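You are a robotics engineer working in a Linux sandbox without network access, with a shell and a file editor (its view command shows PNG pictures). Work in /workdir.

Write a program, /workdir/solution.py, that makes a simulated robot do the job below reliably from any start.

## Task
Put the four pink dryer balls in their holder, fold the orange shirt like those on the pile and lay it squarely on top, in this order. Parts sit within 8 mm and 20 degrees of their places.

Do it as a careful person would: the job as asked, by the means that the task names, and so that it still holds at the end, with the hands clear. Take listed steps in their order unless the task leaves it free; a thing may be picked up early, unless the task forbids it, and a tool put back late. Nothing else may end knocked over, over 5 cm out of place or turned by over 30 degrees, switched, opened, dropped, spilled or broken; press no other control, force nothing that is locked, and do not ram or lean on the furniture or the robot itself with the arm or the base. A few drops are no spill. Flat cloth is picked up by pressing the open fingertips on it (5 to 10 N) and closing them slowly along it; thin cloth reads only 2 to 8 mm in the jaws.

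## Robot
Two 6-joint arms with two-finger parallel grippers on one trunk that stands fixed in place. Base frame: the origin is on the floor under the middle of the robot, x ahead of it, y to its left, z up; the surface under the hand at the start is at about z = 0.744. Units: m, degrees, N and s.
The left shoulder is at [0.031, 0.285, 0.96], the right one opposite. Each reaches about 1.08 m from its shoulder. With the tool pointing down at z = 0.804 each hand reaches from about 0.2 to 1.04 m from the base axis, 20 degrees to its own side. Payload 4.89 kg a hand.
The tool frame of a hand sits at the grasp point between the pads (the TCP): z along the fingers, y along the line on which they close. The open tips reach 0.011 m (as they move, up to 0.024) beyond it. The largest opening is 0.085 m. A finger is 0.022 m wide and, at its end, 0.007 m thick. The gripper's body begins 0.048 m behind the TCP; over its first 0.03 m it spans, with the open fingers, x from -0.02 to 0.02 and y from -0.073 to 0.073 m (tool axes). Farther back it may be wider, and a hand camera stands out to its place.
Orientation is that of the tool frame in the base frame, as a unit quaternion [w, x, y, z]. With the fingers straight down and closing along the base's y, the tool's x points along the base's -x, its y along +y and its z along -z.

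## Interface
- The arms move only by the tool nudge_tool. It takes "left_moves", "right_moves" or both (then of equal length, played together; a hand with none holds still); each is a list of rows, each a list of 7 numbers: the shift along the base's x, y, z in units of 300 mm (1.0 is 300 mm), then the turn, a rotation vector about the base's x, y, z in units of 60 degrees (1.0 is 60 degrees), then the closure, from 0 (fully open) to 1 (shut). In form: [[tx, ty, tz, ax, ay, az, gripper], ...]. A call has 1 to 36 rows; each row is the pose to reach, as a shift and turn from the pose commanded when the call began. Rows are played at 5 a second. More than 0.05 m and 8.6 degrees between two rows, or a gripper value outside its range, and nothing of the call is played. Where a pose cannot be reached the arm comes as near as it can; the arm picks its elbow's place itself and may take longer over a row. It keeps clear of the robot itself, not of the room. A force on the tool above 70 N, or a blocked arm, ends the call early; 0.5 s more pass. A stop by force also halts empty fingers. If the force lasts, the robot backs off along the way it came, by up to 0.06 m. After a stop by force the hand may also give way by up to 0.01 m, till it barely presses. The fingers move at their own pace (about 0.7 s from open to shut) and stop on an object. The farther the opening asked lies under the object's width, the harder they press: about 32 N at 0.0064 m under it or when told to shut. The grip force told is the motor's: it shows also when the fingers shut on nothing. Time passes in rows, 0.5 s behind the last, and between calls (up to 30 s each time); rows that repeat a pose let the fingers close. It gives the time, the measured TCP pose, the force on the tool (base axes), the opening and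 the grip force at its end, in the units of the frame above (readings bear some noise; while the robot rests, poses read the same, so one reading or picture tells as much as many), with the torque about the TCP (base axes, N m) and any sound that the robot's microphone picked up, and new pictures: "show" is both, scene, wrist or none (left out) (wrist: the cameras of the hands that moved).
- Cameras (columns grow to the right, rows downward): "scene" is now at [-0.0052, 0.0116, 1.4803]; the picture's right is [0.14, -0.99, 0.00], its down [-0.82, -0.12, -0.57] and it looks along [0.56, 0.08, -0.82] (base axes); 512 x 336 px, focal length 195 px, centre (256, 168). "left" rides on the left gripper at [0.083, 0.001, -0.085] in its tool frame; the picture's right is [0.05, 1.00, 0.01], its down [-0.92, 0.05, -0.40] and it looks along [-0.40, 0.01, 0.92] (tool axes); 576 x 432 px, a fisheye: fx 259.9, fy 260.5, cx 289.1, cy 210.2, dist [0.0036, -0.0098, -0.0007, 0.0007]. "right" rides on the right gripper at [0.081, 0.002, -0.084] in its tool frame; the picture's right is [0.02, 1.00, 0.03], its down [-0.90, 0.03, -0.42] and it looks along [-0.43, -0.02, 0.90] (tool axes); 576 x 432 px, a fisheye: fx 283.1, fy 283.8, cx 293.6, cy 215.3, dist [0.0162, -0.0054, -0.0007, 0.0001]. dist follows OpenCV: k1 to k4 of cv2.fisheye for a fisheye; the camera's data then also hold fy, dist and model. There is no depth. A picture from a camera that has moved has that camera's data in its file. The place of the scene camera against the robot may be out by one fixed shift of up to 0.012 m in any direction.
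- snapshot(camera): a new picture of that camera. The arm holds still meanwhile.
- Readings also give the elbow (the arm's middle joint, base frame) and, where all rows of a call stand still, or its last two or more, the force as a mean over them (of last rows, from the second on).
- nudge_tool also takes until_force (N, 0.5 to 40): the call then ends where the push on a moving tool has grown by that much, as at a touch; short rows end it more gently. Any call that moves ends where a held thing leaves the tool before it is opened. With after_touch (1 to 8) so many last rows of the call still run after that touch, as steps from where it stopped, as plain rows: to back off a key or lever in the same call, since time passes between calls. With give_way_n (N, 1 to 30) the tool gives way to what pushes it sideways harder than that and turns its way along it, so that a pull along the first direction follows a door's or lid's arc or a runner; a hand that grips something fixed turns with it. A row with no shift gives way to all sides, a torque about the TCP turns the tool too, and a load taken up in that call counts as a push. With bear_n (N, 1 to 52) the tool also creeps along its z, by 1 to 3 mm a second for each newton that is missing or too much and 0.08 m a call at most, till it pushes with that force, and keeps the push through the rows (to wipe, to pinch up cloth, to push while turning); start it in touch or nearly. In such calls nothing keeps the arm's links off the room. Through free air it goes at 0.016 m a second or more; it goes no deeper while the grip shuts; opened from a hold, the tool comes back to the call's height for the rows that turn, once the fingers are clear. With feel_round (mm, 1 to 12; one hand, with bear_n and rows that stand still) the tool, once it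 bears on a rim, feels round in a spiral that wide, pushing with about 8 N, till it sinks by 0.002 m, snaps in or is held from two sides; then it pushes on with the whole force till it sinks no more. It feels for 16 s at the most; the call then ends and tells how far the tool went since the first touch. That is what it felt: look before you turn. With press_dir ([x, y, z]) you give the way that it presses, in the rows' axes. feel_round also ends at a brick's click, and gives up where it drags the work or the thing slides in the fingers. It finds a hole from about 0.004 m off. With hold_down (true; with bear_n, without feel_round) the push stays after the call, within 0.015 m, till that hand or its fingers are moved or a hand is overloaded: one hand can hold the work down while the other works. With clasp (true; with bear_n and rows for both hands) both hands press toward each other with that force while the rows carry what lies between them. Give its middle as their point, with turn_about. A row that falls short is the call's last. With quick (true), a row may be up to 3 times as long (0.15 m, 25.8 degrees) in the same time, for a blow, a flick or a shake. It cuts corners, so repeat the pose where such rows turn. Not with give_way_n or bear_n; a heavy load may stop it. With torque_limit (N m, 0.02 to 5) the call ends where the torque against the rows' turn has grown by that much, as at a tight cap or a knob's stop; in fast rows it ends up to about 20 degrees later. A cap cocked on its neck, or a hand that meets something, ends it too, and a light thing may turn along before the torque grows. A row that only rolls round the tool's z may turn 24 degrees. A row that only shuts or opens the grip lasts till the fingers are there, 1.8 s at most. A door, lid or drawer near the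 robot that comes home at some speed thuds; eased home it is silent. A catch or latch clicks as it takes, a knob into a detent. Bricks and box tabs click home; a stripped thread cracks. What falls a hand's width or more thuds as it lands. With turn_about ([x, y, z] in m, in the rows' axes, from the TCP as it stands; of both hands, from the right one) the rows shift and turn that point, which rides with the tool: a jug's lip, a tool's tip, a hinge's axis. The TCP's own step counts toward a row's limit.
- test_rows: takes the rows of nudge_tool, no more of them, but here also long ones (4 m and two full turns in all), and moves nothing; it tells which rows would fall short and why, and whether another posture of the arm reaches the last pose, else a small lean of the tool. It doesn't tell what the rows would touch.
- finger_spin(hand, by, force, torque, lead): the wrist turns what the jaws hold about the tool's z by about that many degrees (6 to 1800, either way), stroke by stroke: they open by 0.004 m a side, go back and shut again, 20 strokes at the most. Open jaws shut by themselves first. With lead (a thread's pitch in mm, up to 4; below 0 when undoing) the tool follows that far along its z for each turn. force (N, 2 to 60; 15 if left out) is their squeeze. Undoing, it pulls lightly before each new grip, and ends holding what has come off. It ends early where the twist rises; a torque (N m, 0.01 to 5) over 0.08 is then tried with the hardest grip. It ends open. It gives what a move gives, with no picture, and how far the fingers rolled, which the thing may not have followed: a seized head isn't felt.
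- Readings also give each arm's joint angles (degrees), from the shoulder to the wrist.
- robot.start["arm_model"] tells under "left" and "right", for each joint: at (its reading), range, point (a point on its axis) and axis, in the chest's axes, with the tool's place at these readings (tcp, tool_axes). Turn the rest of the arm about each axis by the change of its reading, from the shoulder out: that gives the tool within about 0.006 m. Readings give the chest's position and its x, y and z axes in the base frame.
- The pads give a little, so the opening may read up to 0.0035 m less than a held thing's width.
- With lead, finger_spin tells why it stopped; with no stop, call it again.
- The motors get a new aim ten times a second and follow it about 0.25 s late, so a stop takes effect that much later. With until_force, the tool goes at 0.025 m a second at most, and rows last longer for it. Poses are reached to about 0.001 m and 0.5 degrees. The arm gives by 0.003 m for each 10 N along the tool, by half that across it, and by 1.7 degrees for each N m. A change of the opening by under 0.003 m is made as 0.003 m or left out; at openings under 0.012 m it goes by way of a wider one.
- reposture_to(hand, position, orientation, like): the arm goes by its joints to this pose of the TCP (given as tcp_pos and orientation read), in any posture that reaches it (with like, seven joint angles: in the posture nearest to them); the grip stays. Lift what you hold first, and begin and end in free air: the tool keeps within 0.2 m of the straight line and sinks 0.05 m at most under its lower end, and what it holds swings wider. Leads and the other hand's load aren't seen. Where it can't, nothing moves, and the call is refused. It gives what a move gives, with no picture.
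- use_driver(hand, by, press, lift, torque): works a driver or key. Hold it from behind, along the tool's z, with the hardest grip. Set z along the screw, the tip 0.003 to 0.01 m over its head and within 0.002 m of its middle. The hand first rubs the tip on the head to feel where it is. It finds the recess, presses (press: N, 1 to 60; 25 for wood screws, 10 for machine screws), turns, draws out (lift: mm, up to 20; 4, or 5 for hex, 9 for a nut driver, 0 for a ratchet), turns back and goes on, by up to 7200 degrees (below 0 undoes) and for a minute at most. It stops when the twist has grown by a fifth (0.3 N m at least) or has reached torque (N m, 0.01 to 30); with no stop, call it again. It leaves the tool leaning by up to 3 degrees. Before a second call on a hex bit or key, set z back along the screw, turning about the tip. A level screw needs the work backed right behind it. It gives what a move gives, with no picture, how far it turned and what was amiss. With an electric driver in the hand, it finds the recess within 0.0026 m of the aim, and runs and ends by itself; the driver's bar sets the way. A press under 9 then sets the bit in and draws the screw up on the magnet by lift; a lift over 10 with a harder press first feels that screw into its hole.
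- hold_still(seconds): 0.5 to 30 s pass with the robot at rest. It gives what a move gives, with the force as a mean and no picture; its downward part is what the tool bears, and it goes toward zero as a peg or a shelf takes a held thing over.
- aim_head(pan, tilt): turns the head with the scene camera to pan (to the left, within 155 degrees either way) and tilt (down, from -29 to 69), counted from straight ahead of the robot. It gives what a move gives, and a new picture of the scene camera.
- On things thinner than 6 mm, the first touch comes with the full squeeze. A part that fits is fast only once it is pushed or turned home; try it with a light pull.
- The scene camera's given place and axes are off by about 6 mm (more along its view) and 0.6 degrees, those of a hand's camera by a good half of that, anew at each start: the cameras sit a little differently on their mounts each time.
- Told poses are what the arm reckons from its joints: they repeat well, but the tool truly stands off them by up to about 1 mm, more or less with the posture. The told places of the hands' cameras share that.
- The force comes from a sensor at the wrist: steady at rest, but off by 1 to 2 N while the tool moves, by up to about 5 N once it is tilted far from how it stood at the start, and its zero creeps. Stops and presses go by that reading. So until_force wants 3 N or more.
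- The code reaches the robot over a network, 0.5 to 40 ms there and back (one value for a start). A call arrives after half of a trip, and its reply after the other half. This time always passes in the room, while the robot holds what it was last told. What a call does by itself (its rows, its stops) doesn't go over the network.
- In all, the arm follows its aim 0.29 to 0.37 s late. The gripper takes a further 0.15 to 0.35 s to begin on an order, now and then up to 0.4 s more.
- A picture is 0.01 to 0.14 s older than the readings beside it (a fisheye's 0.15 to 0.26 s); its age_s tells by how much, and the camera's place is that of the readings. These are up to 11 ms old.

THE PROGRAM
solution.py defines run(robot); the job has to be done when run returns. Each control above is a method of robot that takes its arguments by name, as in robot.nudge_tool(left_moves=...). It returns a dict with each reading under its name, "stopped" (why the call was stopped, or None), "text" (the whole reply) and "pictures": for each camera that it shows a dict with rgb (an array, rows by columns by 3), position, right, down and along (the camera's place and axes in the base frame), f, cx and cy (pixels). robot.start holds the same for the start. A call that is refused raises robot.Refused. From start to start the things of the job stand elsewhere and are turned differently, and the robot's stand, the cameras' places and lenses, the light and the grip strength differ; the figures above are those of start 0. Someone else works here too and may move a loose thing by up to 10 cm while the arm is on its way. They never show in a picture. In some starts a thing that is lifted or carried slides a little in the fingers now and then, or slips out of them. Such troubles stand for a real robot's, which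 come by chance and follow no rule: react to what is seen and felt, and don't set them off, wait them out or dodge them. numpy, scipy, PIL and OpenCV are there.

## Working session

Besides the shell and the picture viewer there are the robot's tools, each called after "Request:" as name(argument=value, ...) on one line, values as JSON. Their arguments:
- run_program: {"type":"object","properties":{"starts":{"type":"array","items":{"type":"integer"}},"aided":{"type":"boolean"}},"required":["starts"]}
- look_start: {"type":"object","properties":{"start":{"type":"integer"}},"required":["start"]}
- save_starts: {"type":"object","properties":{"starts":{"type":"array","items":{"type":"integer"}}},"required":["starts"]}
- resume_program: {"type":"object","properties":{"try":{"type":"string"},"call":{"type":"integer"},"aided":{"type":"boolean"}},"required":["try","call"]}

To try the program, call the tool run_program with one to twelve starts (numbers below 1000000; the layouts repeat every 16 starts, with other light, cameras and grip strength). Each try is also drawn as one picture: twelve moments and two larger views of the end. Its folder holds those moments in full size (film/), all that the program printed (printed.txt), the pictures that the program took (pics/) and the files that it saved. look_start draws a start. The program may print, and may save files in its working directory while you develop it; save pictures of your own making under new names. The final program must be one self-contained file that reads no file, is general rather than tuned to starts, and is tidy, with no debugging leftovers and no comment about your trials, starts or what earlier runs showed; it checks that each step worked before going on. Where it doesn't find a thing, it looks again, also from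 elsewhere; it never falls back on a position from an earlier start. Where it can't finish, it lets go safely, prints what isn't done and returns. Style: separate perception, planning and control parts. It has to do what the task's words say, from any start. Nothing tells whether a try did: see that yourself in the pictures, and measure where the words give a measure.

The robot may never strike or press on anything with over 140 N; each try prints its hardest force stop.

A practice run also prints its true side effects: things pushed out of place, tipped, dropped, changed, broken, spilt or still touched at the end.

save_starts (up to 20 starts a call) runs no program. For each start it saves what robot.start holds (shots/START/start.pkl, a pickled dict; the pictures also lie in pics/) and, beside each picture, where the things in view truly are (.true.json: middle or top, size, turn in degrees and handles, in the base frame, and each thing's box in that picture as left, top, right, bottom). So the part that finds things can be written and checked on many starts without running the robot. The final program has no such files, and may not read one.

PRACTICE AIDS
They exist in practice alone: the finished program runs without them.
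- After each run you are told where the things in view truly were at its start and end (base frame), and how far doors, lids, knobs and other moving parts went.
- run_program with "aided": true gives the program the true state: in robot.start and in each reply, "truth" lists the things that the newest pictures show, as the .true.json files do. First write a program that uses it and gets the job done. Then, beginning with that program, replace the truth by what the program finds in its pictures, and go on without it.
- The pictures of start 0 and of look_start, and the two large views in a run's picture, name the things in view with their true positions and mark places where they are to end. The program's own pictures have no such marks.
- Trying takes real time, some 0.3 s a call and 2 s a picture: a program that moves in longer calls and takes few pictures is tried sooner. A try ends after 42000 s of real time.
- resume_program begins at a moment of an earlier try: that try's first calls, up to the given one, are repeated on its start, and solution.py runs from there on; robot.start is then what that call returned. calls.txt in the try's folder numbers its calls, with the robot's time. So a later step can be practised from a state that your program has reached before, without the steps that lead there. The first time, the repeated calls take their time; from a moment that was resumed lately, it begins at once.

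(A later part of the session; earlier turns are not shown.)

```bash
cd /workdir/dev && cat src/00_head.py src/12_percept_shirt.py
```

```text
"""Put four dryer balls in their holder, then unfold, fold and stack a toddler shirt.

The file has five parts: geometry, perception, planning, control and the job itself.
Lengths are in metres, angles in degrees, places in the robot's base frame.
"""
import re
from collections import namedtuple
from itertools import islice, permutations, product

import cv2
import numpy as np
from scipy.interpolate import interp1d
from scipy.ndimage import map_coordinates
from scipy.optimize import least_squares
from scipy.spatial.distance import cdist
from scipy.spatial.transform import Rotation

HANDS = ("left", "right")
SIDE = {"left": 1.0, "right": -1.0}
OTHER = {"left": "right", "right": "left"}
NOMINAL_TABLE_Z = 0.744
FULL_GAP = 0.085
FINGER_WIDTH = 0.022
FINGER_THICKNESS = 0.007
UP = np.array([0.0, 0.0, 1.0])


class Stuck(Exception):
    """A step of the job cannot be completed."""


class Setback(Stuck):
    """A step with the shirt went wrong in a way that a new attempt can mend."""


# ======================================================================================
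# Geometry
# ======================================================================================

Pose = namedtuple("Pose", "pos rot gap", defaults=(None, None, None))
Box = namedtuple("Box", "centre size yaw")


def unit(vector):
    vector = np.asarray(vector, float)
    return vector / (np.linalg.norm(vector) + 1e-12)


def distance(a, b):
    return float(np.linalg.norm(np.asarray(a, float) - b))


def heading(yaw):
    return np.array([np.cos(np.radians(yaw)), np.sin(np.radians(yaw))])


def yaw_of(vector):
    return float(np.degrees(np.arctan2(vector[1], vector[0])))


def wrap(angle, period=360.0):
    return (angle + period / 2) % period - period / 2


def left_of(vector):
    return np.array([-vector[1], vector[0]])


def mirrored(half):
    """A symmetric outline from the corners of its one half."""
    half = np.array(half, float)
    return np.vstack([half, half[::-1] * [-1, 1]])


def along(corners, step):
    """Evenly spread places on the line through some corners."""
    corners = np.asarray(corners, float)
    return np.vstack([np.linspace(a, b, int(distance(a, b) / step) + 1, endpoint=False)
                      for a, b in zip(corners, corners[1:])] + [corners[-1:]])


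def at(point, z):
    return np.array([point[0], point[1], z], float)


def turn(axis, angle):
    return cv2.Rodrigues(unit(axis) * np.radians(angle))[0]


def turn_between(start, end):
    """Rotation vector, in degrees and base axes, that takes one orientation to another."""
    return Rotation.from_matrix(end @ start.T).as_rotvec(degrees=True)


def halfway(a, b):
    angles = turn_between(a.rot, b.rot)
    return Pose((a.pos + b.pos) / 2, turn(angles, np.linalg.norm(angles) / 2) @ a.rot)


def tool_axes(yaw, lean=0.0, roll=0.0):
    """Fingers down and closing across `yaw`, the camera on the side away from `yaw`.

    `lean` swings the fingertips toward `yaw`, `roll` swings them to the left of it.
    """
    return (turn(UP, yaw) @ turn([1, 0, 0], roll) @ turn([0, 1, 0], -lean)
            @ np.diag([-1.0, 1.0, -1.0]))


class Frame(namedtuple("Frame", "origin yaw scale", defaults=(1.0,))):
    """Level axes: u runs to the left of `yaw`, v along it."""

    @property
    def axes(self):
        return np.array([left_of(heading(self.yaw)), heading(self.yaw)])

    def to_base(self, points):
        return self.origin + self.scale * np.asarray(points, float) @ self.axes

    def to_local(self, places):
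        return (np.asarray(places, float)[..., :2] - self.origin) @ self.axes.T / self.scale


def box_distance(box, places):
    """Distance of places from a box's footprint, negative inside."""
    beyond = np.abs(Frame(box.centre, box.yaw).to_local(places))[..., ::-1] - box.size / 2
    return np.linalg.norm(np.maximum(beyond, 0), axis=-1) + np.minimum(beyond.max(-1), 0)


def edge_middle(box, end):
    """The middle of the edge that a box's yaw points to (end 1) or away from (end -1)."""
    return box.centre + end * box.size[0] / 2 * heading(box.yaw)


def advanced(box, by):
    return box._replace(centre=box.centre + by * heading(box.yaw))


def tip_reach(gap):
    """How far the fingertips stand beyond the TCP; they swing forward as they close."""
    return float(np.sqrt(0.057 ** 2 - (gap / 2 - 0.005) ** 2)) - 0.0325


# The shirt's own axes: u runs across it from its middle, v from the armpits toward the hem.
NECK_POINT = np.array([0.048, -0.177])
CUFF = np.array([0.395, -0.04])
ARMPIT = np.array([0.157, 0.0])
WAIST = np.array([0.135, 0.105])
HEM_CORNER = np.array([0.123, 0.195])
CLEAR_NECKLINE = 0.6
NEAT_WITHIN = 0.025
PILE_ROUNDING = 0.002  # how far the rounded sides of the pile bulge beyond its fitted rectangle


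def cloth_mask(coloured, grid, table):
    """The cloth on the table, without the gaps of highlights and without thin lines like the wooden rim."""
    margin = table.margin(grid.places())
    mask = cv2.morphologyEx((coloured > 0.5).astype(np.uint8), cv2.MORPH_OPEN, grid.disc(0.006))
    mask = cv2.morphologyEx(mask, cv2.MORPH_CLOSE, grid.disc(0.01))
    core = cv2.morphologyEx(mask, cv2.MORPH_OPEN, grid.disc(0.016)) * (margin > 0.016)
    return mask & cv2.dilate(core, grid.disc(0.026)) & (margin > 0.003)


class Silhouette:
    """A shirt as it lies on the table, seen from above, with its outline at height z."""

    def __init__(self, view, table, centre, z, colour="orange"):
        self.view, self.table, self.z = view, table, z
        self.grid = grid = Grid(centre, 0.55, 0.002)
        mask = cloth_mask(view.from_above(view.colour(colour), grid, z), grid, table)
        found = outlines(mask)
        self.mask = cv2.drawContours(np.zeros_like(mask), found[:1], -1, 1, -1)
        self.area = self.mask.sum() * grid.cell ** 2
        self.places = grid.places()[self.mask > 0]
        self.outline = grid.to_base(found[0][:, 0]) if found else np.zeros((0, 2))
        inside = cv2.distanceTransform(self.mask, cv2.DIST_L2, 5)
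        outside = cv2.distanceTransform(1 - self.mask, cv2.DIST_L2, 5)
        self.depths = (inside - outside - (self.mask - 0.5)) * grid.cell

    def depth(self, places):
        """How far places lie inside the outline."""
        cells = self.grid.to_cells(np.atleast_2d(places))
        return map_coordinates(self.depths, [cells[..., 1], cells[..., 0]], order=1, mode="nearest")

    def outermost(self, way, inset, near=None, radius=np.inf):
        """The place farthest along `way` of those that lie `inset` inside the outline."""
        places = self.places[self.depth(self.places) >= inset]
        merit = places @ unit(way)
        if near is not None:
            merit -= 10 * np.maximum(np.linalg.norm(places - near, axis=1) - radius, 0)
        return places[merit > merit.max() - 0.002].mean(0)

    def fit(self, edges, frame):
        """Adjust `frame` till `edges` lie on the outline; also tells the share of them that does."""
        def misses(state):
            return np.append(self.depth(Frame(state[:2], *state[2:]).to_base(edges)), 0.06 * (state[3] - 1))

        found = least_squares(misses, [*frame.origin, frame.yaw, frame.scale], loss="cauchy",
                              f_scale=0.005, x_scale=[0.01, 0.01, 4.0, 0.05])
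        return Frame(found.x[:2], wrap(found.x[2]), found.x[3]), np.mean(np.abs(found.fun) < 0.01)

    def rectangle(self, yaw):
        """The rectangle that follows most of the outline, its first side roughly along `yaw`."""
        frame = Frame(self.places.mean(0), yaw + wrap(cv2.minAreaRect(self.outline.astype(np.float32))[2] - yaw, 90))
        size = np.sqrt(12) * frame.to_local(self.places).std(0)[::-1]
        found = least_squares(lambda state: box_distance(Box(state[:2], state[2:4], state[4]), self.outline),
                              [*frame.origin, *size, frame.yaw], loss="soft_l1", f_scale=0.004,
                              x_scale=[0.01, 0.01, 0.01, 0.01, 4.0]).x
        return Box(found[:2], found[2:4] + self.grid.cell, found[4])

    def span(self, frame, v_from, v_to):
        """How far the outline reaches to the left and to the right between two lines across it."""
        local = frame.to_local(self.outline)
        across = local[(local[:, 1] > v_from) & (local[:, 1] < v_to), 0]
        if not len(across):
            raise Setback("the shirt is not where it was laid")
        return {"left": across.max(), "right": across.min()}

    def far_end(self, anchor, among=True):
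        """A place just inside the end that is farthest from `anchor`, and the way inward."""
        away = np.linalg.norm(self.places - anchor, axis=1) * among
        end = self.places[away.argmax()]
        near_end = np.linalg.norm(self.places - end, axis=1) < 0.08
        tip = self.places[near_end & (away > away.max() - 0.04)].mean(0)
        inner = self.places[np.linalg.norm(self.places - tip, axis=1) < 0.07].mean(0)
        return tip, yaw_of(inner - tip)


def find_hem(shape, yaw):
    """The shirt's axes, by a hem that lies roughly toward `yaw`; None if there is no such hem."""
    edges = along(mirrored([WAIST, HEM_CORNER]), 0.01)
    guesses = []
    for index in range(0, len(shape.outline) if shape.area > 0.02 else 0, 4):
        facing = yaw_of(left_of(shape.outline[index] - shape.outline[index - 70]))
        if abs(wrap(facing - yaw)) < 50:
            guesses.append(Frame(shape.outline[index - 35] - HEM_CORNER[1] * heading(facing), facing))
    guesses.sort(key=lambda frame: np.minimum(np.abs(shape.depth(frame.to_base(edges))), 0.025).sum())
    fits = [shape.fit(edges, frame) for frame in guesses[:3]]
    fits = [(share, frame) for frame, share in fits if share > 0.75 and 0.85 < frame.scale < 1.12]
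    return max(fits, key=lambda fit: fit[0])[1] if fits else None


def hem_lies_free(shape, frame, room):
    """Whether both corners of a hem stand out of the outline, with bare table beside them."""
    if frame is None:
        return False
    corners, beside = (frame.to_base(mirrored([HEM_CORNER * scale])) for scale in ((1, 1), (1.35, 0.9)))
    return (shape.depth(corners).min() > -0.025 and shape.depth(beside).max() < -0.015
            and room(corners).min() > 0 and room(shape.places.mean(0)) > 0.05)


def find_neck(shape, frame):
    """The middle between the collar's two points; None unless both stand out of the outline."""
    us, vs = np.arange(-0.11, 0.11, 0.002), np.arange(-0.07, -0.22, -0.0005)
    inside = shape.depth(frame.to_base(np.stack(np.meshgrid(us, vs), -1))) > 0
    top = vs[inside.cumprod(0).sum(0) - 1]
    prominence = (np.roll(top, 9) + np.roll(top, -9)) / 2 - top
    pairs = [(a, a + span) for span in range(38, 55) for a in range(9, len(us) - 9 - span)
             if abs(top[a] - top[a + span]) < 0.025 and 0.002 < top[a + span // 2] - top[[a, a + span]].mean() < 0.02]
    pair = list(max(pairs, key=lambda ends: prominence[list(ends)].min(), default=()))
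    if not pair or prominence[pair].min() < 0.003:
        return None
    return frame.to_base([us[pair].mean(), top[pair].mean()])


def find_body(shape, yaw):
    """The shirt's axes by hem and collar; None unless it lies out straight between them."""
    hem = find_hem(shape, yaw)
    top = hem and find_neck(shape, hem)
    if top is None:
        return None
    bottom = hem.to_base([0, HEM_CORNER[1]])
    scale = distance(top, bottom) / (HEM_CORNER[1] - NECK_POINT[1])
    frame = Frame(bottom + scale * HEM_CORNER[1] * unit(top - bottom), yaw_of(bottom - top), scale)
    return frame if abs(wrap(frame.yaw - hem.yaw)) < 9 else None


def find_hem_corner(shape, frame, side, inset):
    return shape.outermost([side, 1] @ frame.axes, inset, frame.to_base(HEM_CORNER * [side, 1]), 0.06)


def find_body_hold(shape, room, bearing):
    """A place on the shirt's body toward `bearing`, away from other things; None if there is none."""
    offsets = shape.places - shape.places.mean(0)
    usable = (shape.depth(shape.places) > 0.018) & (room(shape.places) > 0.07)
    merit = offsets @ heading(bearing) - 3 * np.maximum(np.linalg.norm(offsets, axis=1) - 0.13, 0)
    return shape.places[usable][merit[usable].argmax()] if usable.any() else None


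def find_cuff(shape, frame, side):
    """A place just inside the end of a sleeve, and the way inward from it."""
    return shape.far_end(frame.to_base([0, 0.1]), side * frame.to_local(shape.places)[:, 0] > 0.03)


def sleeve_spread(shape, frame, side):
    """Whether a sleeve lies out to its side up to the cuff."""
    cuff = find_cuff(shape, frame, side)[0]
    reach, v = frame.to_local(cuff) * [side, 1]
    return (reach > CUFF[0] - 0.06 or shape.table.margin(cuff) < 0.035) and -0.085 < v - CUFF[1] < 0.06


def sleeve_turned_under(shape, frame, side):
    """Whether a trailing sleeve comes out from under its shoulder, whose edge then shades it."""
    us, vs = np.meshgrid(np.arange(0.085, 0.19, 0.002), np.arange(-0.16, -0.085, 0.001))
    darkest = 0.0
    for slope in np.arange(-0.2, 0.9, 0.1):
        lines = frame.to_base(np.dstack([side * us, vs + slope * (us - 0.135)]))
        before, on, after = (shape.view.sample(shape.view.light, lines + offset * frame.axes[1], shape.table.z + 0.008)
                             for offset in (0.005, 0.0, -0.007))
        on_sleeve = ((shape.depth(lines - 0.012 * frame.axes[1]) > 0.004)
                     & (shape.depth(lines - 0.035 * frame.axes[1]) > 0))
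        for shade, inside in zip(cv2.blur(0.75 * before + 0.25 * after - on, (3, 1)), on_sleeve):
            if inside.sum() >= 10:
                darkest = max(darkest, np.sort(shade[inside])[inside.sum() // 4])
    return darkest > 0.065


def find_sleeve_end(shape, frame, side):
    """A place to pinch near the outer end of a spread sleeve, short of a cuff that lies bent."""
    local = frame.to_local(shape.places[shape.table.margin(shape.places) > 0.01]) * [side, 1]
    u = local[:, 0].max() - 0.032
    end, forearm = (local[np.abs(local[:, 0] - line) < 0.003, 1] for line in (u, u - 0.04))
    play = max(np.ptp(end) / 2 - 0.022, 0)
    return frame.to_base([side * u, np.clip(forearm.mean(), end.mean() - play, end.mean() + play)])


def collar_contrast(view, z, middle, yaw):
    """How clearly the rim of a front collar's dark U shows inside an edge that faces `yaw`."""
    light = cv2.GaussianBlur(view.light, (0, 0), 0.7)
    angles = np.radians(np.arange(-55, 56, 5))
    depths = np.array([0.034, 0.043, 0.052, 0.061])[:, None]
    arcs = np.dstack([(depths + 0.007) * np.sin(angles), -depths * np.cos(angles)])
    contrasts = []
    for place in Frame(middle, yaw).to_base(Grid((0.0, -0.017), 0.015, 0.003).places().reshape(-1, 2)):
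        inside, rim, outside = np.diff(view.sample(light, Frame(place, yaw).to_base(arcs), z), axis=0)
        contrasts.append(np.percentile(rim - (inside + outside) / 2, 30))
    return max(contrasts)


def find_neckline(view, z, frame, width, depths):
    """How clearly the front neckline's thin arch shows, from 0 to 1, and its lowest point.

    That point is given in `frame`, whose origin is on the shirt's top edge; it is sought
    within `width` of the middle and between two `depths`.
    """
    cell = 0.0007
    local = np.stack(np.meshgrid(np.arange(-0.08, 0.08, cell), np.arange(0.0, 0.15, cell)), -1)
    light = cv2.GaussianBlur(view.sample(view.light, frame.to_base(local), z), (0, 0), 1.0)
    seams = np.minimum(cv2.morphologyEx(light, cv2.MORPH_BLACKHAT, np.ones((7, 1))) / 0.05, 1)
    sought = (np.abs(local[..., 0]) < width) & (local[..., 1] > depths[0]) & (local[..., 1] < depths[1])
    scores = []
    for radius, slope in product((0.02, 0.025, 0.03, 0.036, 0.043), (-0.12, 0.0, 0.12)):
        us = np.linspace(-1, 1, 41) * min(radius, 0.03)
        arch = np.round(np.c_[us, slope * us - us ** 2 / (2 * radius)] / cell + 50).astype(np.int32)
        kernel = cv2.polylines(np.zeros((101, 101), np.float32), [arch], False, 1)
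        scores.append(cv2.filter2D(seams, -1, kernel / kernel.sum())[sought])
    scores = np.max(scores, axis=0)
    return scores.max(), local[sought][scores.argmax()]


def shows_front(view, table, frame):
    """Whether the flat shirt lies with the deep side of its collar up."""
    top = Frame(frame.to_base([0, NECK_POINT[1]]), frame.yaw)
    return find_neckline(view, table.z + 0.004, top, 0.012, (0.042, 0.075))[0] > CLEAR_NECKLINE


def fold_flaw(shape, packet, pile):
    """What keeps the folded shirt from being like those on the pile; None if nothing does."""
    if np.abs(packet.size - pile.size).max() > NEAT_WITHIN:
        return "the folded shirt is not of the size of those on the pile"
    if np.percentile(box_distance(packet, shape.outline), 99) > 0.014:
        return "something sticks out of the folded shirt"
    top = Frame(edge_middle(packet, 1), packet.yaw + 180)
    if find_neckline(shape.view, shape.z + 0.016, top, 0.025, (0.025, 0.07))[0] < CLEAR_NECKLINE:
        return "the collar does not show in the middle on top"
    return None


def stack_flaw(shape, packet, pile, spare):
    """What keeps the shirt from lying neatly on the pile, with so much to `spare`; None if nothing does."""
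    low, high = np.percentile(Frame(pile.centre, pile.yaw).to_local(shape.outline), (2, 98), axis=0)
    overhang = np.array([-low, high]) - pile.size[::-1] / 2 - PILE_ROUNDING
    if np.abs(overhang).max() > NEAT_WITHIN - spare or abs(wrap(packet.yaw - pile.yaw)) > 10:
        return "the shirt does not lie squarely on the pile"
    return fold_flaw(shape, packet, pile)


def find_top_shirt(view, table, near):
    """The pile's top shirt in a view from above, its yaw toward its collar; None if it isn't clear."""
    shape = Silhouette(view, table, near, table.z + PILE_HEIGHT - 0.012, "green")
    if not 0.02 < shape.area < 0.05:
        return None
    box = shape.rectangle(0.0)
    turned = [Box(box.centre, np.roll(box.size, k), wrap(box.yaw + 90 * k)) for k in range(4)]
    contrasts = [collar_contrast(view, table.z + PILE_HEIGHT, edge_middle(box, 1), box.yaw) for box in turned]
    second, first = np.sort(contrasts)[-2:]
    return turned[np.argmax(contrasts)] if first > second + 0.04 else None


def hanging_length(view, hand_pos, table_z):
    """How far the shirt hangs below a hand, judged on the upright plane through that hand."""
    across = at(left_of(unit(hand_pos[:2] - view.pos[:2])), 0)
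    drops, sides = np.arange(0, hand_pos[2] - table_z, 0.004), np.arange(-0.16, 0.16, 0.004)
    pixels = view.project(hand_pos - drops[:, None, None] * UP + sides[None, :, None] * across)
    mask = cv2.remap(view.colour("orange"), pixels.astype(np.float32), None, cv2.INTER_LINEAR) > 0.5
    mask = cv2.morphologyEx(mask.astype(np.uint8), cv2.MORPH_OPEN, np.ones((4, 4)))
    blobs = (drops[outline[:, 0, 1]] for outline in outlines(mask))
    return next((blob.max() for blob in blobs if blob.min() < 0.4), 0.0)
```

```bash
cd /workdir/dev && cat src/20_plan.py src/30_control.py
```

```text
# ======================================================================================
# Planning
# ======================================================================================

ARM_BASE = {hand: np.array([0.06, 0.42 * SIDE[hand], 0.96]) for hand in HANDS}
UPPER_ARM, FOREARM, WRIST_LINK, HAND_LENGTH = 0.425, 0.392, 0.1, 0.242
SHOULDER_OFFSET, WRIST_OFFSET = 0.138, 0.134
SELF_CLEARANCE, HEAD_CLEARANCE, ARM_CLEARANCE, TRUNK_FRONT = 0.022, 0.03, 0.035, 0.17
BEARABLE_STRAIN = 0.008

# The neck and the head as spheres (x, y, z, radius).
HEAD_SPHERES = np.array([(-0.08, 0.0, z, 0.035) for z in np.linspace(0.9, 1.3, 7)] + [(-0.1, 0.0, 1.5, 0.13)])
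# The spheres that cover the links of an arm, as (share of the way along the link, radius).
LINK_SPHERES = [np.array(spheres) for spheres in (
    [(0.0, 0.066), (0.5, 0.066), (1.0, 0.066)],                                   # column
    [(0.06, 0.083), (0.3, 0.052), (0.45, 0.052), (0.6, 0.052), (0.91, 0.112)],    # upper arm
    [(0.0, 0.075)] + [(share, 0.05) for share in np.linspace(0.2, 1, 8)],         # forearm
    [(0.33, 0.049), (0.67, 0.049)],                                               # wrist's offset
    [(0.0, 0.047), (0.5, 0.046), (1.0, 0.046)],                                   # wrist's link
    [(-0.08, 0.042), (0.2, 0.043), (0.4, 0.043), (0.65, 0.06), (1.0, 0.02)],      # hand
    [(1.0, 0.036)])]                                                              # camera

Posture = namedtuple("Posture", "stretch pitch swing roll inner wrist knuckle")


def posture(hand, pos, rot):
    """Elbow-up solution of an arm: shoulder-to-wrist distance, wrist angles and wrist places."""
    knuckle = pos - HAND_LENGTH * rot[:, 2]
    offset = knuckle - ARM_BASE[hand]
    radius = max(np.hypot(offset[0], offset[1]), WRIST_OFFSET + 1e-6)
    ahead = at(heading(yaw_of(offset) + SIDE[hand] * np.degrees(np.arcsin(WRIST_OFFSET / radius))), 0)
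    across = at(left_of(ahead), 0)
    forward, sideways, upward = rot[:, 2] @ ahead, rot[:, 2] @ across, rot[2, 2]
    link = unit(forward * UP - upward * ahead)
    wrist = knuckle - WRIST_LINK * link
    out, height = (wrist - ARM_BASE[hand]) @ ahead, wrist[2] - ARM_BASE[hand][2]
    stretch = np.hypot(out, height) * np.sign(out)
    bend = (stretch ** 2 + FOREARM ** 2 - UPPER_ARM ** 2) / (2 * abs(stretch) * FOREARM + 1e-9)
    forearm = 90 - yaw_of((out, height)) + np.degrees(np.arccos(np.clip(bend, -1, 1)))
    return Posture(stretch, forearm + yaw_of((-upward, forward)),
                   np.degrees(np.arcsin(np.clip(sideways, -1, 1))),
                   yaw_of((-link @ rot[:, 0], link @ rot[:, 1])), -SIDE[hand] * across, wrist, knuckle)


def reaches(hand, pos, rot, spare=0.015):
    arm = posture(hand, pos, rot)
    return (0.17 < arm.stretch < UPPER_ARM + FOREARM - spare and arm.pitch < 265
            and abs(arm.swing) < 70 and abs(arm.roll) < 165)


def within_reach(hand, pose):
    """The pose, drawn level toward the shoulder if the arm is too short for it."""
    for _ in range(6):
        arm = posture(hand, pose.pos, pose.rot)
        excess = arm.stretch + 0.01 - UPPER_ARM - FOREARM
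        if excess < 0.001:
            break
        pose = pose._replace(pos=pose.pos + excess * at(unit((ARM_BASE[hand] - arm.wrist)[:2]), 0))
    return pose


def link_spheres(hand, pose, arm):
    """For each link of an arm, the spheres (x, y, z, radius) that cover it."""
    base, forearm_end = ARM_BASE[hand], arm.wrist - WRIST_OFFSET * arm.inner
    chord = unit(forearm_end - base)
    out = min((arm.stretch ** 2 + UPPER_ARM ** 2 - FOREARM ** 2) / (2 * abs(arm.stretch) + 1e-9), UPPER_ARM)
    upper_arm = out * chord + np.sqrt(UPPER_ARM ** 2 - out ** 2) * unit(UP - chord[2] * chord)
    shoulder = base + SHOULDER_OFFSET * arm.inner
    links = ((base - 0.16 * UP, base), (shoulder, shoulder + upper_arm), (base + upper_arm, forearm_end),
             (forearm_end, arm.wrist), (arm.wrist, arm.knuckle), (arm.knuckle, pose.pos),
             (pose.pos, pose.pos + pose.rot @ [0.07, 0.0, -0.1]))
    return [np.hstack([start + spheres[:, :1] * (end - start), spheres[:, 1:]])
            for (start, end), spheres in zip(links, LINK_SPHERES)]


def arm_spheres(hand, pose):
    return np.vstack(link_spheres(hand, pose, posture(hand, pose.pos, pose.rot)))


def clearance(spheres, others):
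    return (cdist(spheres[:, :3], others[:, :3]) - spheres[:, 3:] - others[:, 3]).min()


def strain(hand, pose, ground):
    """Zero where an arm takes a pose freely; `ground(places, radii)` is the height of what lies below."""
    arm = posture(hand, pose.pos, pose.rot)
    on_hand = pose.pos + np.array([(0.088, 0, -0.09), (0, 0.068, -0.055), (0, -0.068, -0.055)]) @ pose.rot.T
    bulges = np.array([arm.wrist, arm.wrist - WRIST_OFFSET * arm.inner, arm.knuckle, *on_hand])
    radii = np.array([0.085, 0.065, 0.07, 0.04, 0.006, 0.006])
    links = link_spheres(hand, pose, arm)
    root, end = np.vstack(links[:2]), np.vstack(links[4:])
    return max(0.0, (ground(bulges, radii) + radii - bulges[:, 2]).max(),
               arm.stretch + 0.015 - UPPER_ARM - FOREARM, 0.2 - arm.stretch, (arm.pitch - 260) / 500,
               (abs(arm.swing) - 66) / 500, (abs(arm.roll) - 165) / 500, SELF_CLEARANCE - clearance(root, end),
               HEAD_CLEARANCE - clearance(root, HEAD_SPHERES),
               np.minimum(TRUNK_FRONT - end[:, 0], 0.5 - np.abs(end[:, 1])).max())


def clash(*arms):
    """Zero where arms, given as spheres, keep clear of each other."""
    return max(0.0, ARM_CLEARANCE - clearance(*arms)) if len(arms) == 2 else 0.0


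def joint_strain(poses, ground):
    """Zero where the hands take their poses freely at the same time."""
    return max(clash(*(arm_spheres(*item) for item in poses.items())),
               *(strain(*item, ground) for item in poses.items()))


def easiest(hand, poses, ground):
    """The first of some poses that the arm takes freely, or else the least strained one."""
    tried = []
    for pose in poses:
        tried.append((strain(hand, pose, ground), pose))
        if tried[-1][0] == 0:
            break
    return min(tried, key=lambda option: option[0])[1]


def cheapest(options, surcharge):
    """The best of some (cost, option), with a `surcharge(option)` worked out only where it matters."""
    best = np.inf, None
    for cost, option in sorted(options, key=lambda entry: entry[0]):
        if cost >= best[0]:
            break
        best = min(best, (cost + surcharge(option), option), key=lambda entry: entry[0])
    return best


def in_step(paths):
    """Turns a path for each hand into steps that the hands take together."""
    return [dict(zip(paths, poses)) for poses in zip(*paths.values())]


def outward_yaw(hand, place):
    """The way an arm points when its hand is over a place."""
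    offset = np.asarray(place[:2]) - ARM_BASE[hand][:2]
    ratio = WRIST_OFFSET / max(np.linalg.norm(offset), 0.2)
    return yaw_of(offset) + SIDE[hand] * np.degrees(np.arcsin(ratio))


def viewpoint(hand, target, height, yaw=None, slant=0.12, spare=0):
    """A pose that puts the hand's camera as nearly over `target` as the arm allows.

    `spare` degrees more of the picture are kept for what lies on the near side of it.
    """
    yaw = outward_yaw(hand, target) if yaw is None else yaw
    for back in np.arange(slant * height, 0.6, 0.02):
        angle = np.degrees(np.arctan2(back, height))
        for lean in np.arange(min(max(angle - 20, 0), angle - spare), angle - spare + 1, 5):
            rot = tool_axes(yaw, lean)
            pos = target + at(-back * heading(yaw), height) - rot @ [0.082, 0.0, -0.085]
            if reaches(hand, pos, rot):
                return Pose(pos, rot)
    return Pose(target + height * UP, tool_axes(yaw))


def holder_cells(holder):
    reach = (holder.size.mean() - 0.004) / 4 * np.sqrt(2)
    return [holder.centre + reach * heading(holder.yaw + 45 + 90 * k) for k in range(4)]


def best_orientation(hand, pos, cost_of_yaw, most_lean):
    """The cheapest orientation with level jaws that reaches `pos` and the air above it."""
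    best, least = None, np.inf
    outward = outward_yaw(hand, pos)
    for yaw in outward + np.arange(-90, 91, 7.5):
        for lean in np.arange(0, most_lean + 1, 5):
            rot = tool_axes(yaw, lean)
            if reaches(hand, pos, rot) and reaches(hand, pos + 0.06 * UP, rot):
                cost = cost_of_yaw(yaw) + lean / 30 + abs(yaw - outward) / 150
                if cost < least:
                    best, least = rot, cost
                break
    return best


def plan_ball_grasp(hand, ball, room):
    """Orientation whose open fingers stay clear; `room` tells the free distance at places."""
    def crowding(yaw):
        spots = ball[:2] + np.outer([-0.065, -0.045, 0.045, 0.065], left_of(heading(yaw)))
        return max(0.0, 0.035 - room(spots).min()) / 0.01
    return best_orientation(hand, ball, crowding, 30)


def plan_ball_release(hand, cell, holder):
    """Orientation that puts the fingers in a cell's corners, between its neighbours."""
    return best_orientation(hand, cell, lambda yaw: (wrap(yaw - holder.yaw - 45, 90) / 35) ** 2, 55)


# ======================================================================================
# Control
# ======================================================================================

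ROW_TIME = 0.2
ROW_SHIFT, ROW_TURN = 0.049, 8.4
BRISK, STEADY, SLOW = 0.42, 0.23, 0.1

# A leg takes hands to poses: at a top speed, in at least so many rows, eased or evenly.
Leg = namedtuple("Leg", "poses speed rows eased", defaults=(STEADY, 1, False))


def pause(rows=1):
    return Leg({}, rows=rows)


def rows_apart(a, b):
    """How many of the longest plain rows lie between two poses."""
    return max(distance(a.pos, b.pos) / ROW_SHIFT, np.linalg.norm(turn_between(a.rot, b.rot)) / ROW_TURN)


class Rig:
    """Both arms: moves given as poses in the base frame, readings and pictures."""

    def __init__(self, robot):
        self.robot = robot
        self.reading = robot.start
        self.aim = {hand: self.measured(hand) for hand in HANDS}
        self.track = [dict(self.aim)]

    @property
    def time(self):
        return self.reading["t"]

    def measured(self, hand):
        w, x, y, z = self.reading[hand + "_orientation"]
        return Pose(np.array(self.reading[hand + "_tcp_pos"], float),
                    Rotation.from_quat([x, y, z, w]).as_matrix(), min(self.gap(hand), FULL_GAP))

    def gap(self, hand):
        return float(self.reading[hand + "_finger_gap"])

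    def tips(self, hand):
        return self.aim[hand].pos + tip_reach(self.aim[hand].gap) * self.aim[hand].rot[:, 2]

    def look(self, camera):
        return View(self.robot.snapshot(camera=camera)["pictures"][camera])

    def face(self, point):
        """Turn the head to a point and return what it sees."""
        offset = point - [0.0, 0.0, 1.49]
        tilt = np.clip(-yaw_of((np.hypot(offset[0], offset[1]), offset[2])), -28, 68)
        self.reading = self.robot.aim_head(pan=yaw_of(offset), tilt=float(tilt))
        return View(self.reading["pictures"]["scene"])

    def move(self, *legs, **options):
        """Play legs in turn, passing over a few rows that fall short. Returns whether they ran through."""
        rows, skips = self._rows(legs), 0
        self.track = [dict(self.aim)] + rows
        while rows:
            missed = self._play(rows[:36], options)
            if self.reading["stopped"] or (missed and skips == 4):
                return False
            if missed:
                rest, skips = missed + rows[36:], skips + 1
                rows = self._rows([Leg(row, BRISK) for row in rest[min(skips, len(rest) - 1):]])
            else:
                rows = rows[36:]
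        return True

    def _rows(self, legs):
        hands = [hand for hand in HANDS if any(hand in leg.poses for leg in legs)] or ["left"]
        rows = [{hand: self.aim[hand] for hand in hands}]
        for leg in legs:
            paths = {hand: self._path(hand, rows[-1][hand], leg.poses.get(hand, Pose())) for hand in hands}
            length = max(length for _, length in paths.values()) * (np.pi / 2 if leg.eased else 1)
            count = max(leg.rows, int(np.ceil(length / (leg.speed * ROW_TIME))))
            shares = np.arange(1, count + 1) / count
            if leg.eased:
                shares = (1 - np.cos(np.pi * shares)) / 2
            rows += [{hand: within_reach(hand, paths[hand][0](share)) for hand in hands} for share in shares]
        return rows[1:]

    @staticmethod
    def _path(hand, start, goal):
        """A straight path as a function of its share, and its length with turns counted in."""
        goal = Pose(*(old if new is None else new for old, new in zip(start, goal)))
        axis = np.cross(start.rot[:, 2], goal.rot[:, 2])
        swing = yaw_of((start.rot[:, 2] @ goal.rot[:, 2], np.linalg.norm(axis)))
        twist = yaw_of((turn(axis, swing) @ start.rot).T @ goal.rot[:, 0])

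        def pose(share):
            return Pose(start.pos + share * (goal.pos - start.pos),
                        turn(axis, swing * share) @ start.rot @ turn(UP, twist * share),
                        start.gap + share * (goal.gap - start.gap))

        if abs(twist) > 20:
            rolls = [posture(hand, *pose(share)[:2]).roll for share in np.linspace(0, 1, 9)]
            if np.abs(np.diff(rolls)).max() > 200:
                twist -= 360 * np.sign(twist)
        return pose, max(distance(start.pos, goal.pos), np.hypot(swing, twist) * ROW_SHIFT / ROW_TURN)

    def _play(self, rows, options):
        """One call. Returns the rows that a shortfall left unplayed."""
        options = dict(options)
        for hand in rows[0]:
            start, track = self.aim[hand], [row[hand] for row in rows]
            options[hand + "_moves"] = [
                [*((pose.pos - start.pos) / 0.3).tolist(),
                 *(turn_between(start.rot, pose.rot) / 60).tolist(),
                 float(np.clip(1 - pose.gap / FULL_GAP, 0, 1))] for pose in track]
            if any(rows_apart(a, b) > 1 for a, b in zip([start] + track, track)):
                options["quick"] = True
        self.reading = self.robot.nudge_tool(**options)
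        short = re.search(r"out of reach[^\n]*?rows? (\d+)", self.reading["text"])
        for hand, goal in rows[-1].items():
            here = self.measured(hand)
            gap = rows[min(int(short[1]), len(rows)) - 1][hand].gap if short else goal.gap
            lost = self.reading["stopped"] or short or rows_apart(here, goal) > 0.4
            self.aim[hand] = Pose(here.pos, here.rot, gap) if lost else goal
        arrived = all(rows_apart(self.aim[hand], goal) < 0.4 and self.aim[hand].gap == goal.gap
                      for hand, goal in rows[-1].items())
        return rows[int(short[1]) - 1:] if short and not arrived else []

    def back_off(self):
        """Retrace the last few rows of a move that was held up."""
        apart = [max(rows_apart(self.aim[hand], pose) for hand, pose in row.items()) for row in self.track]
        behind = self.track[:max(np.argmin(apart), 1)][::-1][:3]
        self.move(*[Leg({hand: pose._replace(gap=None) for hand, pose in row.items()}, SLOW) for row in behind])

    def travel(self, poses, clear_z, *then):
        """Take hands to poses, no lower than `clear_z` on the way, and in turn if they would meet."""
        orders = [[poses], *([{hand: poses[hand]} for hand in order] for order in permutations(poses))]
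        ways = [(0.003 * len(order), [leg for goal in order for leg in self._way(goal, clear_z)]) for order in orders]
        return self.move(*cheapest(ways, self._worst_clash)[1], *then)

    def _way(self, poses, clear_z):
        rise, cross = {}, {}
        for hand, pose in poses.items():
            here = self.aim[hand].pos
            if distance(here[:2], pose.pos[:2]) > 0.03:
                if here[2] < clear_z - 0.005:
                    rise[hand] = Pose(at(here, clear_z))
                if pose.pos[2] < clear_z - 0.005:
                    cross[hand] = pose._replace(pos=at(pose.pos, clear_z))
        return [Leg(rise, BRISK)] * bool(rise) + [Leg({**poses, **cross}, BRISK)] + [Leg(poses)] * bool(cross)

    def _worst_clash(self, legs):
        return max(clash(*(arm_spheres(*item) for item in {**self.aim, **row}.items())) for row in self._rows(legs))

    def touch_down(self, hand, depth):
        """Lower a hand till it touches. Returns the fingertips' height, or None."""
        if self.move(Leg({hand: Pose(self.aim[hand].pos - depth * UP)}, 0.02), until_force=3.5):
            return None
        return self.measured(hand).pos[2] - tip_reach(self.gap(hand))
```

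```bash
cd /workdir/dev && cat exp/one.py exp/labrun.py exp/lab.py exp/pre.py exp/full.py; echo ------; cat t7.py; echo -----; cat judge.py; echo ----; cat smoke.py; cat ed.py
```

```text
def _watch(rig,sc,hand,target,others,prefer=None,dist=0.26):
    best=None
    for yaw in range(-180,180,10):
        for back in np.arange(dist,0.5,0.03):
            for h in (0.06,0.12):
                for lean in (40,55):
                    rot=tool_axes(yaw,lean); P=Pose(target+at(-back*heading(yaw),h)-rot@[.082,0,-.085],rot,FULL_GAP)
                    c=back+.3*h+(0 if prefer is None else abs(wrap(yaw-prefer,180))/300)
                    if best and c>=best[0]: continue
                    if reaches(hand,*P[:2]) and strain(hand,P,sc.ground)==0 and all(clearance(arm_spheres(hand,P),arm_spheres(OTHER[hand],o))>.05 for o in others): best=(c,P,yaw,back)
    print('WATCH',best and best[2:]); return best and best[1]
def _report(st,tag):
    sc,rig=st.scene,st.rig; pile=sc.pile; F=Frame(pile.centre,pile.yaw)
    shape,p=st.packet(pile,PILE_HEIGHT); t=rig.robot.shirt; L=F.to_local(shape.outline)
    g=max([x for x in rig.robot.truth if 'folded' in x['name']] or [t],key=lambda x:x['centre'][2])
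    print('LOOK',tag,rig.robot.n,_fmt(F.to_local(p.centre)),_fmt(p.size),'skew %.1f'%wrap(p.yaw-pile.yaw),_fmt(L.min(0)),_fmt(L.max(0)),'fill %.2f'%(shape.area/np.prod(np.ptp(L,axis=0)+.002)),'true',_fmt(F.to_local(t['centre'])),'top %.3f'%(t['top_z']-sc.z-.071),'pile',_fmt(F.to_local(g['centre'])),sorted((F.to_local(np.array(t['corners']))*1000).round().tolist(),key=yaw_of))
    return shape,p
def _turned(b,k): return Box(b.centre,np.roll(b.size,k),wrap(b.yaw+90*k))
def _try(robot,plan,run='028_start97'):
    rig,sc=_resume(robot,run); self=st=Stacking(rig,sc); hand='right'
    v=rig.look('right'); t=rig.robot.shirt; c=np.array(t['centre'][:2])
    packet=st.outline(v,c,.014).rectangle(yaw_of(np.subtract(t['neck'],t['centre']))); pile=sc.pile
    carry,box=plan(sc,packet)
    self.scoop(carry.grips,Frame(box.centre,box.yaw),carry.rots,(0.08,0.065,0.05,0.035)); rig.look('right')
    self.move(*[Leg(p,SLOW) for p in carry.rising])
    self.move(*[Leg(p) for p in carry.crossing],pause(1))
    W=_watch(rig,sc,'left',at(pile.centre,sc.z+.12),[p[hand] for p in carry.laying])
    if W: rig.move(Leg({'left':W},BRISK),pause(2)); rig.look('left')
    for p in carry.laying:
        self.move(Leg(p,.08)); rig.look('left'); rig.look('right')
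    o,w,r=carry.leaving
    self.move(Leg(o,.03),pause(1),Leg(w,.06),Leg(r,.15)); rig.look('left')
    _report(st,'laid'); return st
def run(robot):
    import traceback
    try: _lab(robot)
    except Exception: print(traceback.format_exc())
def _stereo(cl, frame, v, level, tag, h=0.26):
    hand=nearer_hand(frame.to_base([0,v])); pics=[]
    cl.view(frame.to_base([0,v]), level+h, 0.05); base=cl.rig.aim[hand]
    for d in ((0,0),(0,.06),(-.06,0),(0,-.06)):
        if any(d): cl.rig.move(Leg({hand:Pose(base.pos+at(d,0))},BRISK),pause(2))
        pics.append(cl.rig.robot.snapshot(camera=hand)['pictures'][hand])
    t=cl.rig.robot.shirt; z=cl.scene.z+level
    if t: print('STEREO',tag,cl.rig.robot.n,f"top {1000*(t['top_z']-z):.0f} mean {1000*(t['centre'][2]-z):.0f}")
    _pickle.dump({'pics':pics,'frame':(frame.to_base([0,v]),frame.yaw),'z':z,'truth':t,'tag':tag},open(f'st{cl.rig.robot.n:03d}_{tag}.pkl','wb'))
def _pat(cl, places, level, lean=68, gap=0.06, low=0.012, yaw=None):
    hand=nearer_hand(*places); z=cl.scene.z+level
    rot=tool_axes(outward_yaw(hand,places[0]) if yaw is None else nearest_yaw(hand,places[0],yaw),lean)
    P=lambda p,h:{hand:tips_pose(at(p,z+h),rot,gap)}
    print('PAT strain',[strain(hand,P(p,low)[hand],cl.scene.ground) for p in places])
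    cl.travel(P(places[0],.06),*[l for p in places for l in (Leg(P(p,.05)),Leg(P(p,low),.12),pause(1),Leg(P(p,.05),.12))])
def _resume(robot,run):
    robot=_Spy(robot); rig=Rig(robot); sc=_restore(rig,run); _save(sc); return rig,sc
import os
START=int(os.getcwd().split('start')[-1].split('_')[0]) if 'start' in os.getcwd() else -1
def _save(sc): _pickle.dump({k:(v.__dict__ if k=='table' else tuple(v) if isinstance(v,Box) else v) for k,v in sc.__dict__.items() if k!='rig'},open('scene.pkl','wb'))
def _restore(rig,run):
    sc=Scene(rig); d=_pickle.load(open(f'/workdir/runs/{run}/scene.pkl','rb')); sc.__dict__.update(d)
    sc.table=Table(d['table']['corner'],d['table']['yaw'],d['table']['z']); sc.holder=Box(*d['holder']); sc.pile=Box(*d['pile']); return sc
def _begin(robot):
    robot=_Spy(robot); rig=Rig(robot); sc=Scene(rig)
    sc.survey(); BallStowing(rig,sc).run(); _save(sc); print('BALLS DONE',robot.n); return robot,rig,sc
def _mirror(P):
    P=np.array(P,float); return np.vstack([P,P[::-1]*[-1,1]])
def _fmt(x):
    if isinstance(x,Silhouette): return f'<area {x.area:.3f}>'
    if isinstance(x,dict): return '{'+' '.join(f'{k}:{_fmt(v)}' for k,v in x.items())+'}'
    if isinstance(x,(tuple,list,np.ndarray)): return '('+','.join(_fmt(v) for v in x)+')'
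    return f'{x:.3f}' if isinstance(x,float) else str(x)
def _trace(owner,name):
    f=owner[name] if isinstance(owner,dict) else getattr(owner,name)
    def g(*a,**k):
        r=f(*a,**k); print('   >',name,_fmt(r)); return r
    if isinstance(owner,dict): owner[name]=g
    else: setattr(owner,name,g)
for _n in ('find_body','find_sleeve_end','sleeve_turned_under','shows_front','find_neckline','hanging_length','plan_fold_frame','plan_cuff_frame','find_top_shirt','collar_grip'): _trace(globals(),_n)
for _n in ('span','rectangle'): _trace(Silhouette,_n)
_pc=plan_carry
def plan_carry(*a):
    c=_pc(*a)
    if c: print('   > carry',_fmt(c.grips),[[np.degrees(np.arcsin(np.abs(p.rot[2,1::-1]))).round().tolist() for p in st.values()] for st in c.laying])
    return c
def _logged(name):
    f=globals()[name]
    def g(shape,packet,pile,*a):
        print('   FLAW',name,f(shape,packet,pile,*a),'size',_fmt(packet.size),'pile',_fmt(pile.size),'out',_fmt(float(np.percentile(box_distance(packet,shape.outline),99))),'off',_fmt(Frame(pile.centre,pile.yaw).to_local(packet.centre)),'skew',_fmt(float(wrap(packet.yaw-pile.yaw))))
        return f(shape,packet,pile,*a) if _STRICT else None
    globals()[name]=g
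_STRICT=True
_logged('fold_flaw'); _logged('stack_flaw')
_plain_run,_plain_fold=run,fold_and_stack
def fold_and_stack(rig,scene):
    _save(scene); print('BALLS DONE',rig.robot.n)
    try: return _plain_fold(rig,scene)
    finally: _save(scene)
def run(robot):
    import traceback
    try: _plain_run(_Spy(robot))
    except Exception: print(traceback.format_exc())
------
"kinematic dry run over the layouts, with the pictures of one good try moved along"
import sys,time,os; from util import *; import lib; from lib import *; from lay import layouts
from scipy.spatial.transform import Rotation as R
A='012_start29'; ref=scene(A); fs=[f for f in pk(A) if int(os.path.basename(f)[1:4])>73]
def rec(key,i=0): return pv([f for f in fs if key in pv(f)['who']][i])['pic']
PIC={k:rec(*k) for k in [('_find_shirt',0),('_grab_heap',0),('_take_lowest',0),('_take_lowest',1),('silhouette<_lay_by_cuffs',0),('_flat',0),('_flat',1),('view<run',0),('silhouette<run',0),('silhouette<run',1),('packet',0)]}
def frames(sc):
    t=plan_trail(sc.table,sc.room,'left'); return dict(trail=Frame(t.start,yaw_of(t.end-t.start)),cuff=plan_cuff_frame(sc.table,sc.room),fold=plan_fold_frame(sc.table,sc.room))
RF=frames(ref); v=View(PIC['_find_shirt',0]); RF['heap']=Frame(Silhouette(v,ref.table,v.pos[:2],ref.z).places.mean(0),0)
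v=View(PIC['packet',0]); b=Silhouette(v,ref.table,v.pos[:2],ref.z+.014).rectangle(RF['fold'].yaw); RF['box']=Frame(b.centre,b.yaw)
def moved(key,name,dz=0):
    p=dict(PIC[key]); a,b=RF[name],NF[name]; T=turn(UP,b.yaw-a.yaw)
    p['position']=T@(np.array(p['position'])-at(a.origin,ref.z))+at(b.origin,sc.z+dz)
    for k in('right','down','along'): p[k]=T@p[k]
    return p
def who():
    fr=sys._getframe(2); w=[]
    while fr: w.append(fr.f_code.co_name); fr=fr.f_back
    return [x for x in w if x not in('_play','move','travel','look','<listcomp>')]
class Mock:
    def __init__(s): s.p={h:[np.array([.45,.5*SIDE[h],1.1]),tool_axes(0),.085] for h in HANDS}; s.t=0; s.start=s.read(); s.n={}
    def read(s):
        d={'t':s.t,'stopped':None,'text':'','pictures':{}}
        for h,(p,r,g) in s.p.items():
            q=R.from_matrix(r).as_quat(); d[h+'_tcp_pos']=list(p); d[h+'_orientation']=[q[3],*q[:3]]; d[h+'_finger_gap']=max(g,0.004)
        return d
    def nudge_tool(s,**k):
        p0={h:list(v) for h,v in s.p.items()}; hs=[h for h in HANDS if h+'_moves' in k]; n=len(k[hs[0]+'_moves']); worst={}
        for i in range(n):
            for h in hs:
                row=k[h+'_moves'][i]; s.p[h]=[p0[h][0]+0.3*np.array(row[:3]),R.from_rotvec(60*np.array(row[3:6]),degrees=True).as_matrix()@p0[h][1],(1-row[6])*.085]
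                e=strain(h,Pose(*s.p[h]),lambda p,r:(sc.ground(p,r)-sc.z)*(sc.ground(p,r)<1.2)+sc.z)
                if e>max(.012,worst.get(h,(0,))[0]): worst[h]=(round(float(e),3),i,n,s.p[h][0].round(2).tolist(),np.round(posture(h,*s.p[h][:2])[:4],2).tolist())
            for h in hs:
                S=arm_spheres(h,Pose(*s.p[h])); e=(sc.table.depth_of(S)+S[:,3]-.72).max()
                if e>worst.get('W',(-.025,))[0]: worst['W']=(round(float(e),3),i,n)
            e=clash(*(arm_spheres(h,Pose(*s.p[h])) for h in HANDS))
            if e>max(.01,worst.get('X',(0,))[0]): worst['X']=(round(float(e),3),i,n)
        if worst: print('    ','<'.join(who()[:2]),worst)
        s.t+=n*.2+.5; return s.read()
    def count(s,k): s.n[k]=s.n.get(k,-1)+1; return s.n[k]
    def snapshot(s,camera):
        w=who(); NF['heap']=Frame(sc.heap,0)
        if '_find_shirt' in w: p=moved(('_find_shirt',0),'heap')
        elif '_grab_heap' in w: p=moved(('_grab_heap',0),'heap')
        elif '_take_lowest_point' in w: p=moved(('_take_lowest',min(s.count('low'),1)),'trail')
        elif '_flat_shirt' in w: p=moved(('_flat',int('_spread_sleeves' in w)),'fold')
        elif 'silhouette' in w: p=moved(('silhouette<_lay_by_cuffs',0),'cuff') if '_lay_by_cuffs' in w else moved(('silhouette<run',min(s.count('st'),1)),'fold')
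        elif 'packet' in w: p=moved(('packet',0),'box',NF['dz'])
        else: p=moved(('view<run',0),'fold')
        return {'pictures':{camera:p}}
    def aim_head(s,**k): d=s.read(); d['pictures']={'scene':PIC['_find_shirt',0]}; return d
_pk=ClothHandling.packet
def packet(self,near,level=0.): NF['box']=Frame(near.centre,near.yaw); NF['dz']=level; return _pk(self,near,level)
ClothHandling.packet=packet
lib.find_top_shirt=lambda *a:sc.pile; lib.hanging_length=lambda *a:.45 if m.count('hang')==0 else .7
lib.fold_flaw=lib.stack_flaw=lambda *a:None; lib.shows_front=lambda *a:m.count('fr')==0; lib.sleeve_turned_under=lambda *a:m.count('un')<2; lib.PATIENCE=1
for s,sc in layouts().items():
    if sys.argv[1:] and str(s) not in sys.argv[1:]: continue
    sc.pile=sc.pile._replace(yaw=sc.pile.yaw+3.5); sc.heap=np.array([t for t in truth(s) if 'orange' in t['name']][0]['centre'][:2])
    NF=frames(sc); m=Mock(); rig=sc.rig=Rig(m); t0=time.time(); print(s)
    try: fold_and_stack(rig,sc)
    except Stuck as e: print('   STUCK',e)
-----
"judge.py batch [starts]: last look at the pile of a final build, against the true outline of the pile's top shirt"
import cv2,sys,os,glob; from util import *; from lib import *
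ims=[]
runs=sorted(glob.glob(f'/workdir/runs/{sys.argv[1]}_*'))
if sys.argv[2:]: runs=[r for r in runs if r.split('start')[1] in sys.argv[2:]]
cell=.0006 if len(runs)>6 else .00042
for r in runs:
    s=int(r.split('start')[1]); T=truth(s%16)
    ps=[t for t in T if 'folded' in t['name']]
    if not ps:
        for k in (16,32,48):
            try: ps=ps or [t for t in truth(s%16+k) if 'folded' in t['name']]
            except Exception: pass
    p=max(ps,key=lambda t:t['centre'][2]); z=[t for t in T if 'holder' in t['name']][0]['foot_top_z'][0]
    C=np.array(p['corners'])[:,:2]; c=C.mean(0)
    class Tb:
        def margin(self,pl): return np.ones(np.asarray(pl).shape[:-1])
    tb=Tb(); tb.z=z
    fs=[f for f in sorted(glob.glob(r+'/pics/*.png')) if 'scene' not in f]
    over=[f for f in fs if (lambda d:distance(d['position'][:2],c)<.12 and d['position'][2]>z+.3)(json.load(open(f[:-4]+'.json')))]
    pile=None
    for f in over:
        pile=find_top_shirt(View(load(f)),tb,c)
        if pile: break
    e=[C[k]-C[k-1] for k in range(4)]; yaw=pile.yaw+np.mean([wrap(yaw_of(x)-pile.yaw,90) for x in e])
    F=Frame(c,yaw); L=F.to_local(C); size=2*np.abs(L).mean(0)
    v=View(load(over[-1])); sh=Silhouette(v,tb,c,z+PILE_HEIGHT+.014); b=sh.rectangle(yaw)
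    lo,hi=np.percentile(F.to_local(sh.outline),(2,98),axis=0); oh=(np.array([-lo,hi])-size/2)*1000
    n=find_neckline(v,sh.z+.016,Frame(edge_middle(b,1),b.yaw+180),.025,(.025,.07))
    print(s,'pile',(size*1000).round(),'shirt',(b.size[::-1]*1000).round(),'off',(F.to_local(b.centre)*1000).round(),'yaw %.0f'%wrap(b.yaw-yaw),'overhang R,fold,L,collar',oh.ravel().round(),'stick %.0f'%(1000*box_distance(b,sh.outline).max()),'neck %.2f u=%.0f'%(n[0],n[1][0]*1000))
    im,px=inframe(v,F,z+.088,-.125,.125,-.125,.125,cell,0)
    cv2.polylines(im,[px(L)],True,(0,0,255),1); ims.append(label(im,str(s)))
grid(ims,4 if len(runs)>6 else 3)
----
import os,sys,pickle; os.makedirs('/tmp/x_start64',exist_ok=True); os.chdir('/tmp/x_start64')
class R:
    start=pickle.load(open('/workdir/shots/0/start.pkl','rb')); Refused=KeyError
    def nudge_tool(s,**k): sys.stdout.write('smoke ok\n'); sys.stdout.flush(); os._exit(0)
g={}; exec(open('/workdir/solution.py').read(),g); g['run'](R()); print('SMOKE FAILED',open('log.txt').read())
def rep(f,a,b,n=1):
    f='/workdir/dev/'+f; s=open(f).read(); assert s.count(a)>=1,(f,a); assert n==0 or s.count(a)==n,(f,a,s.count(a)); open(f,'w').write(s.replace(a,b))
def between(f,a,b,new):
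    f='/workdir/dev/'+f; s=open(f).read(); i=s.index(a); j=s.index(b,i+1) if b else len(s); open(f,'w').write(s[:i]+new+s[j:])
```

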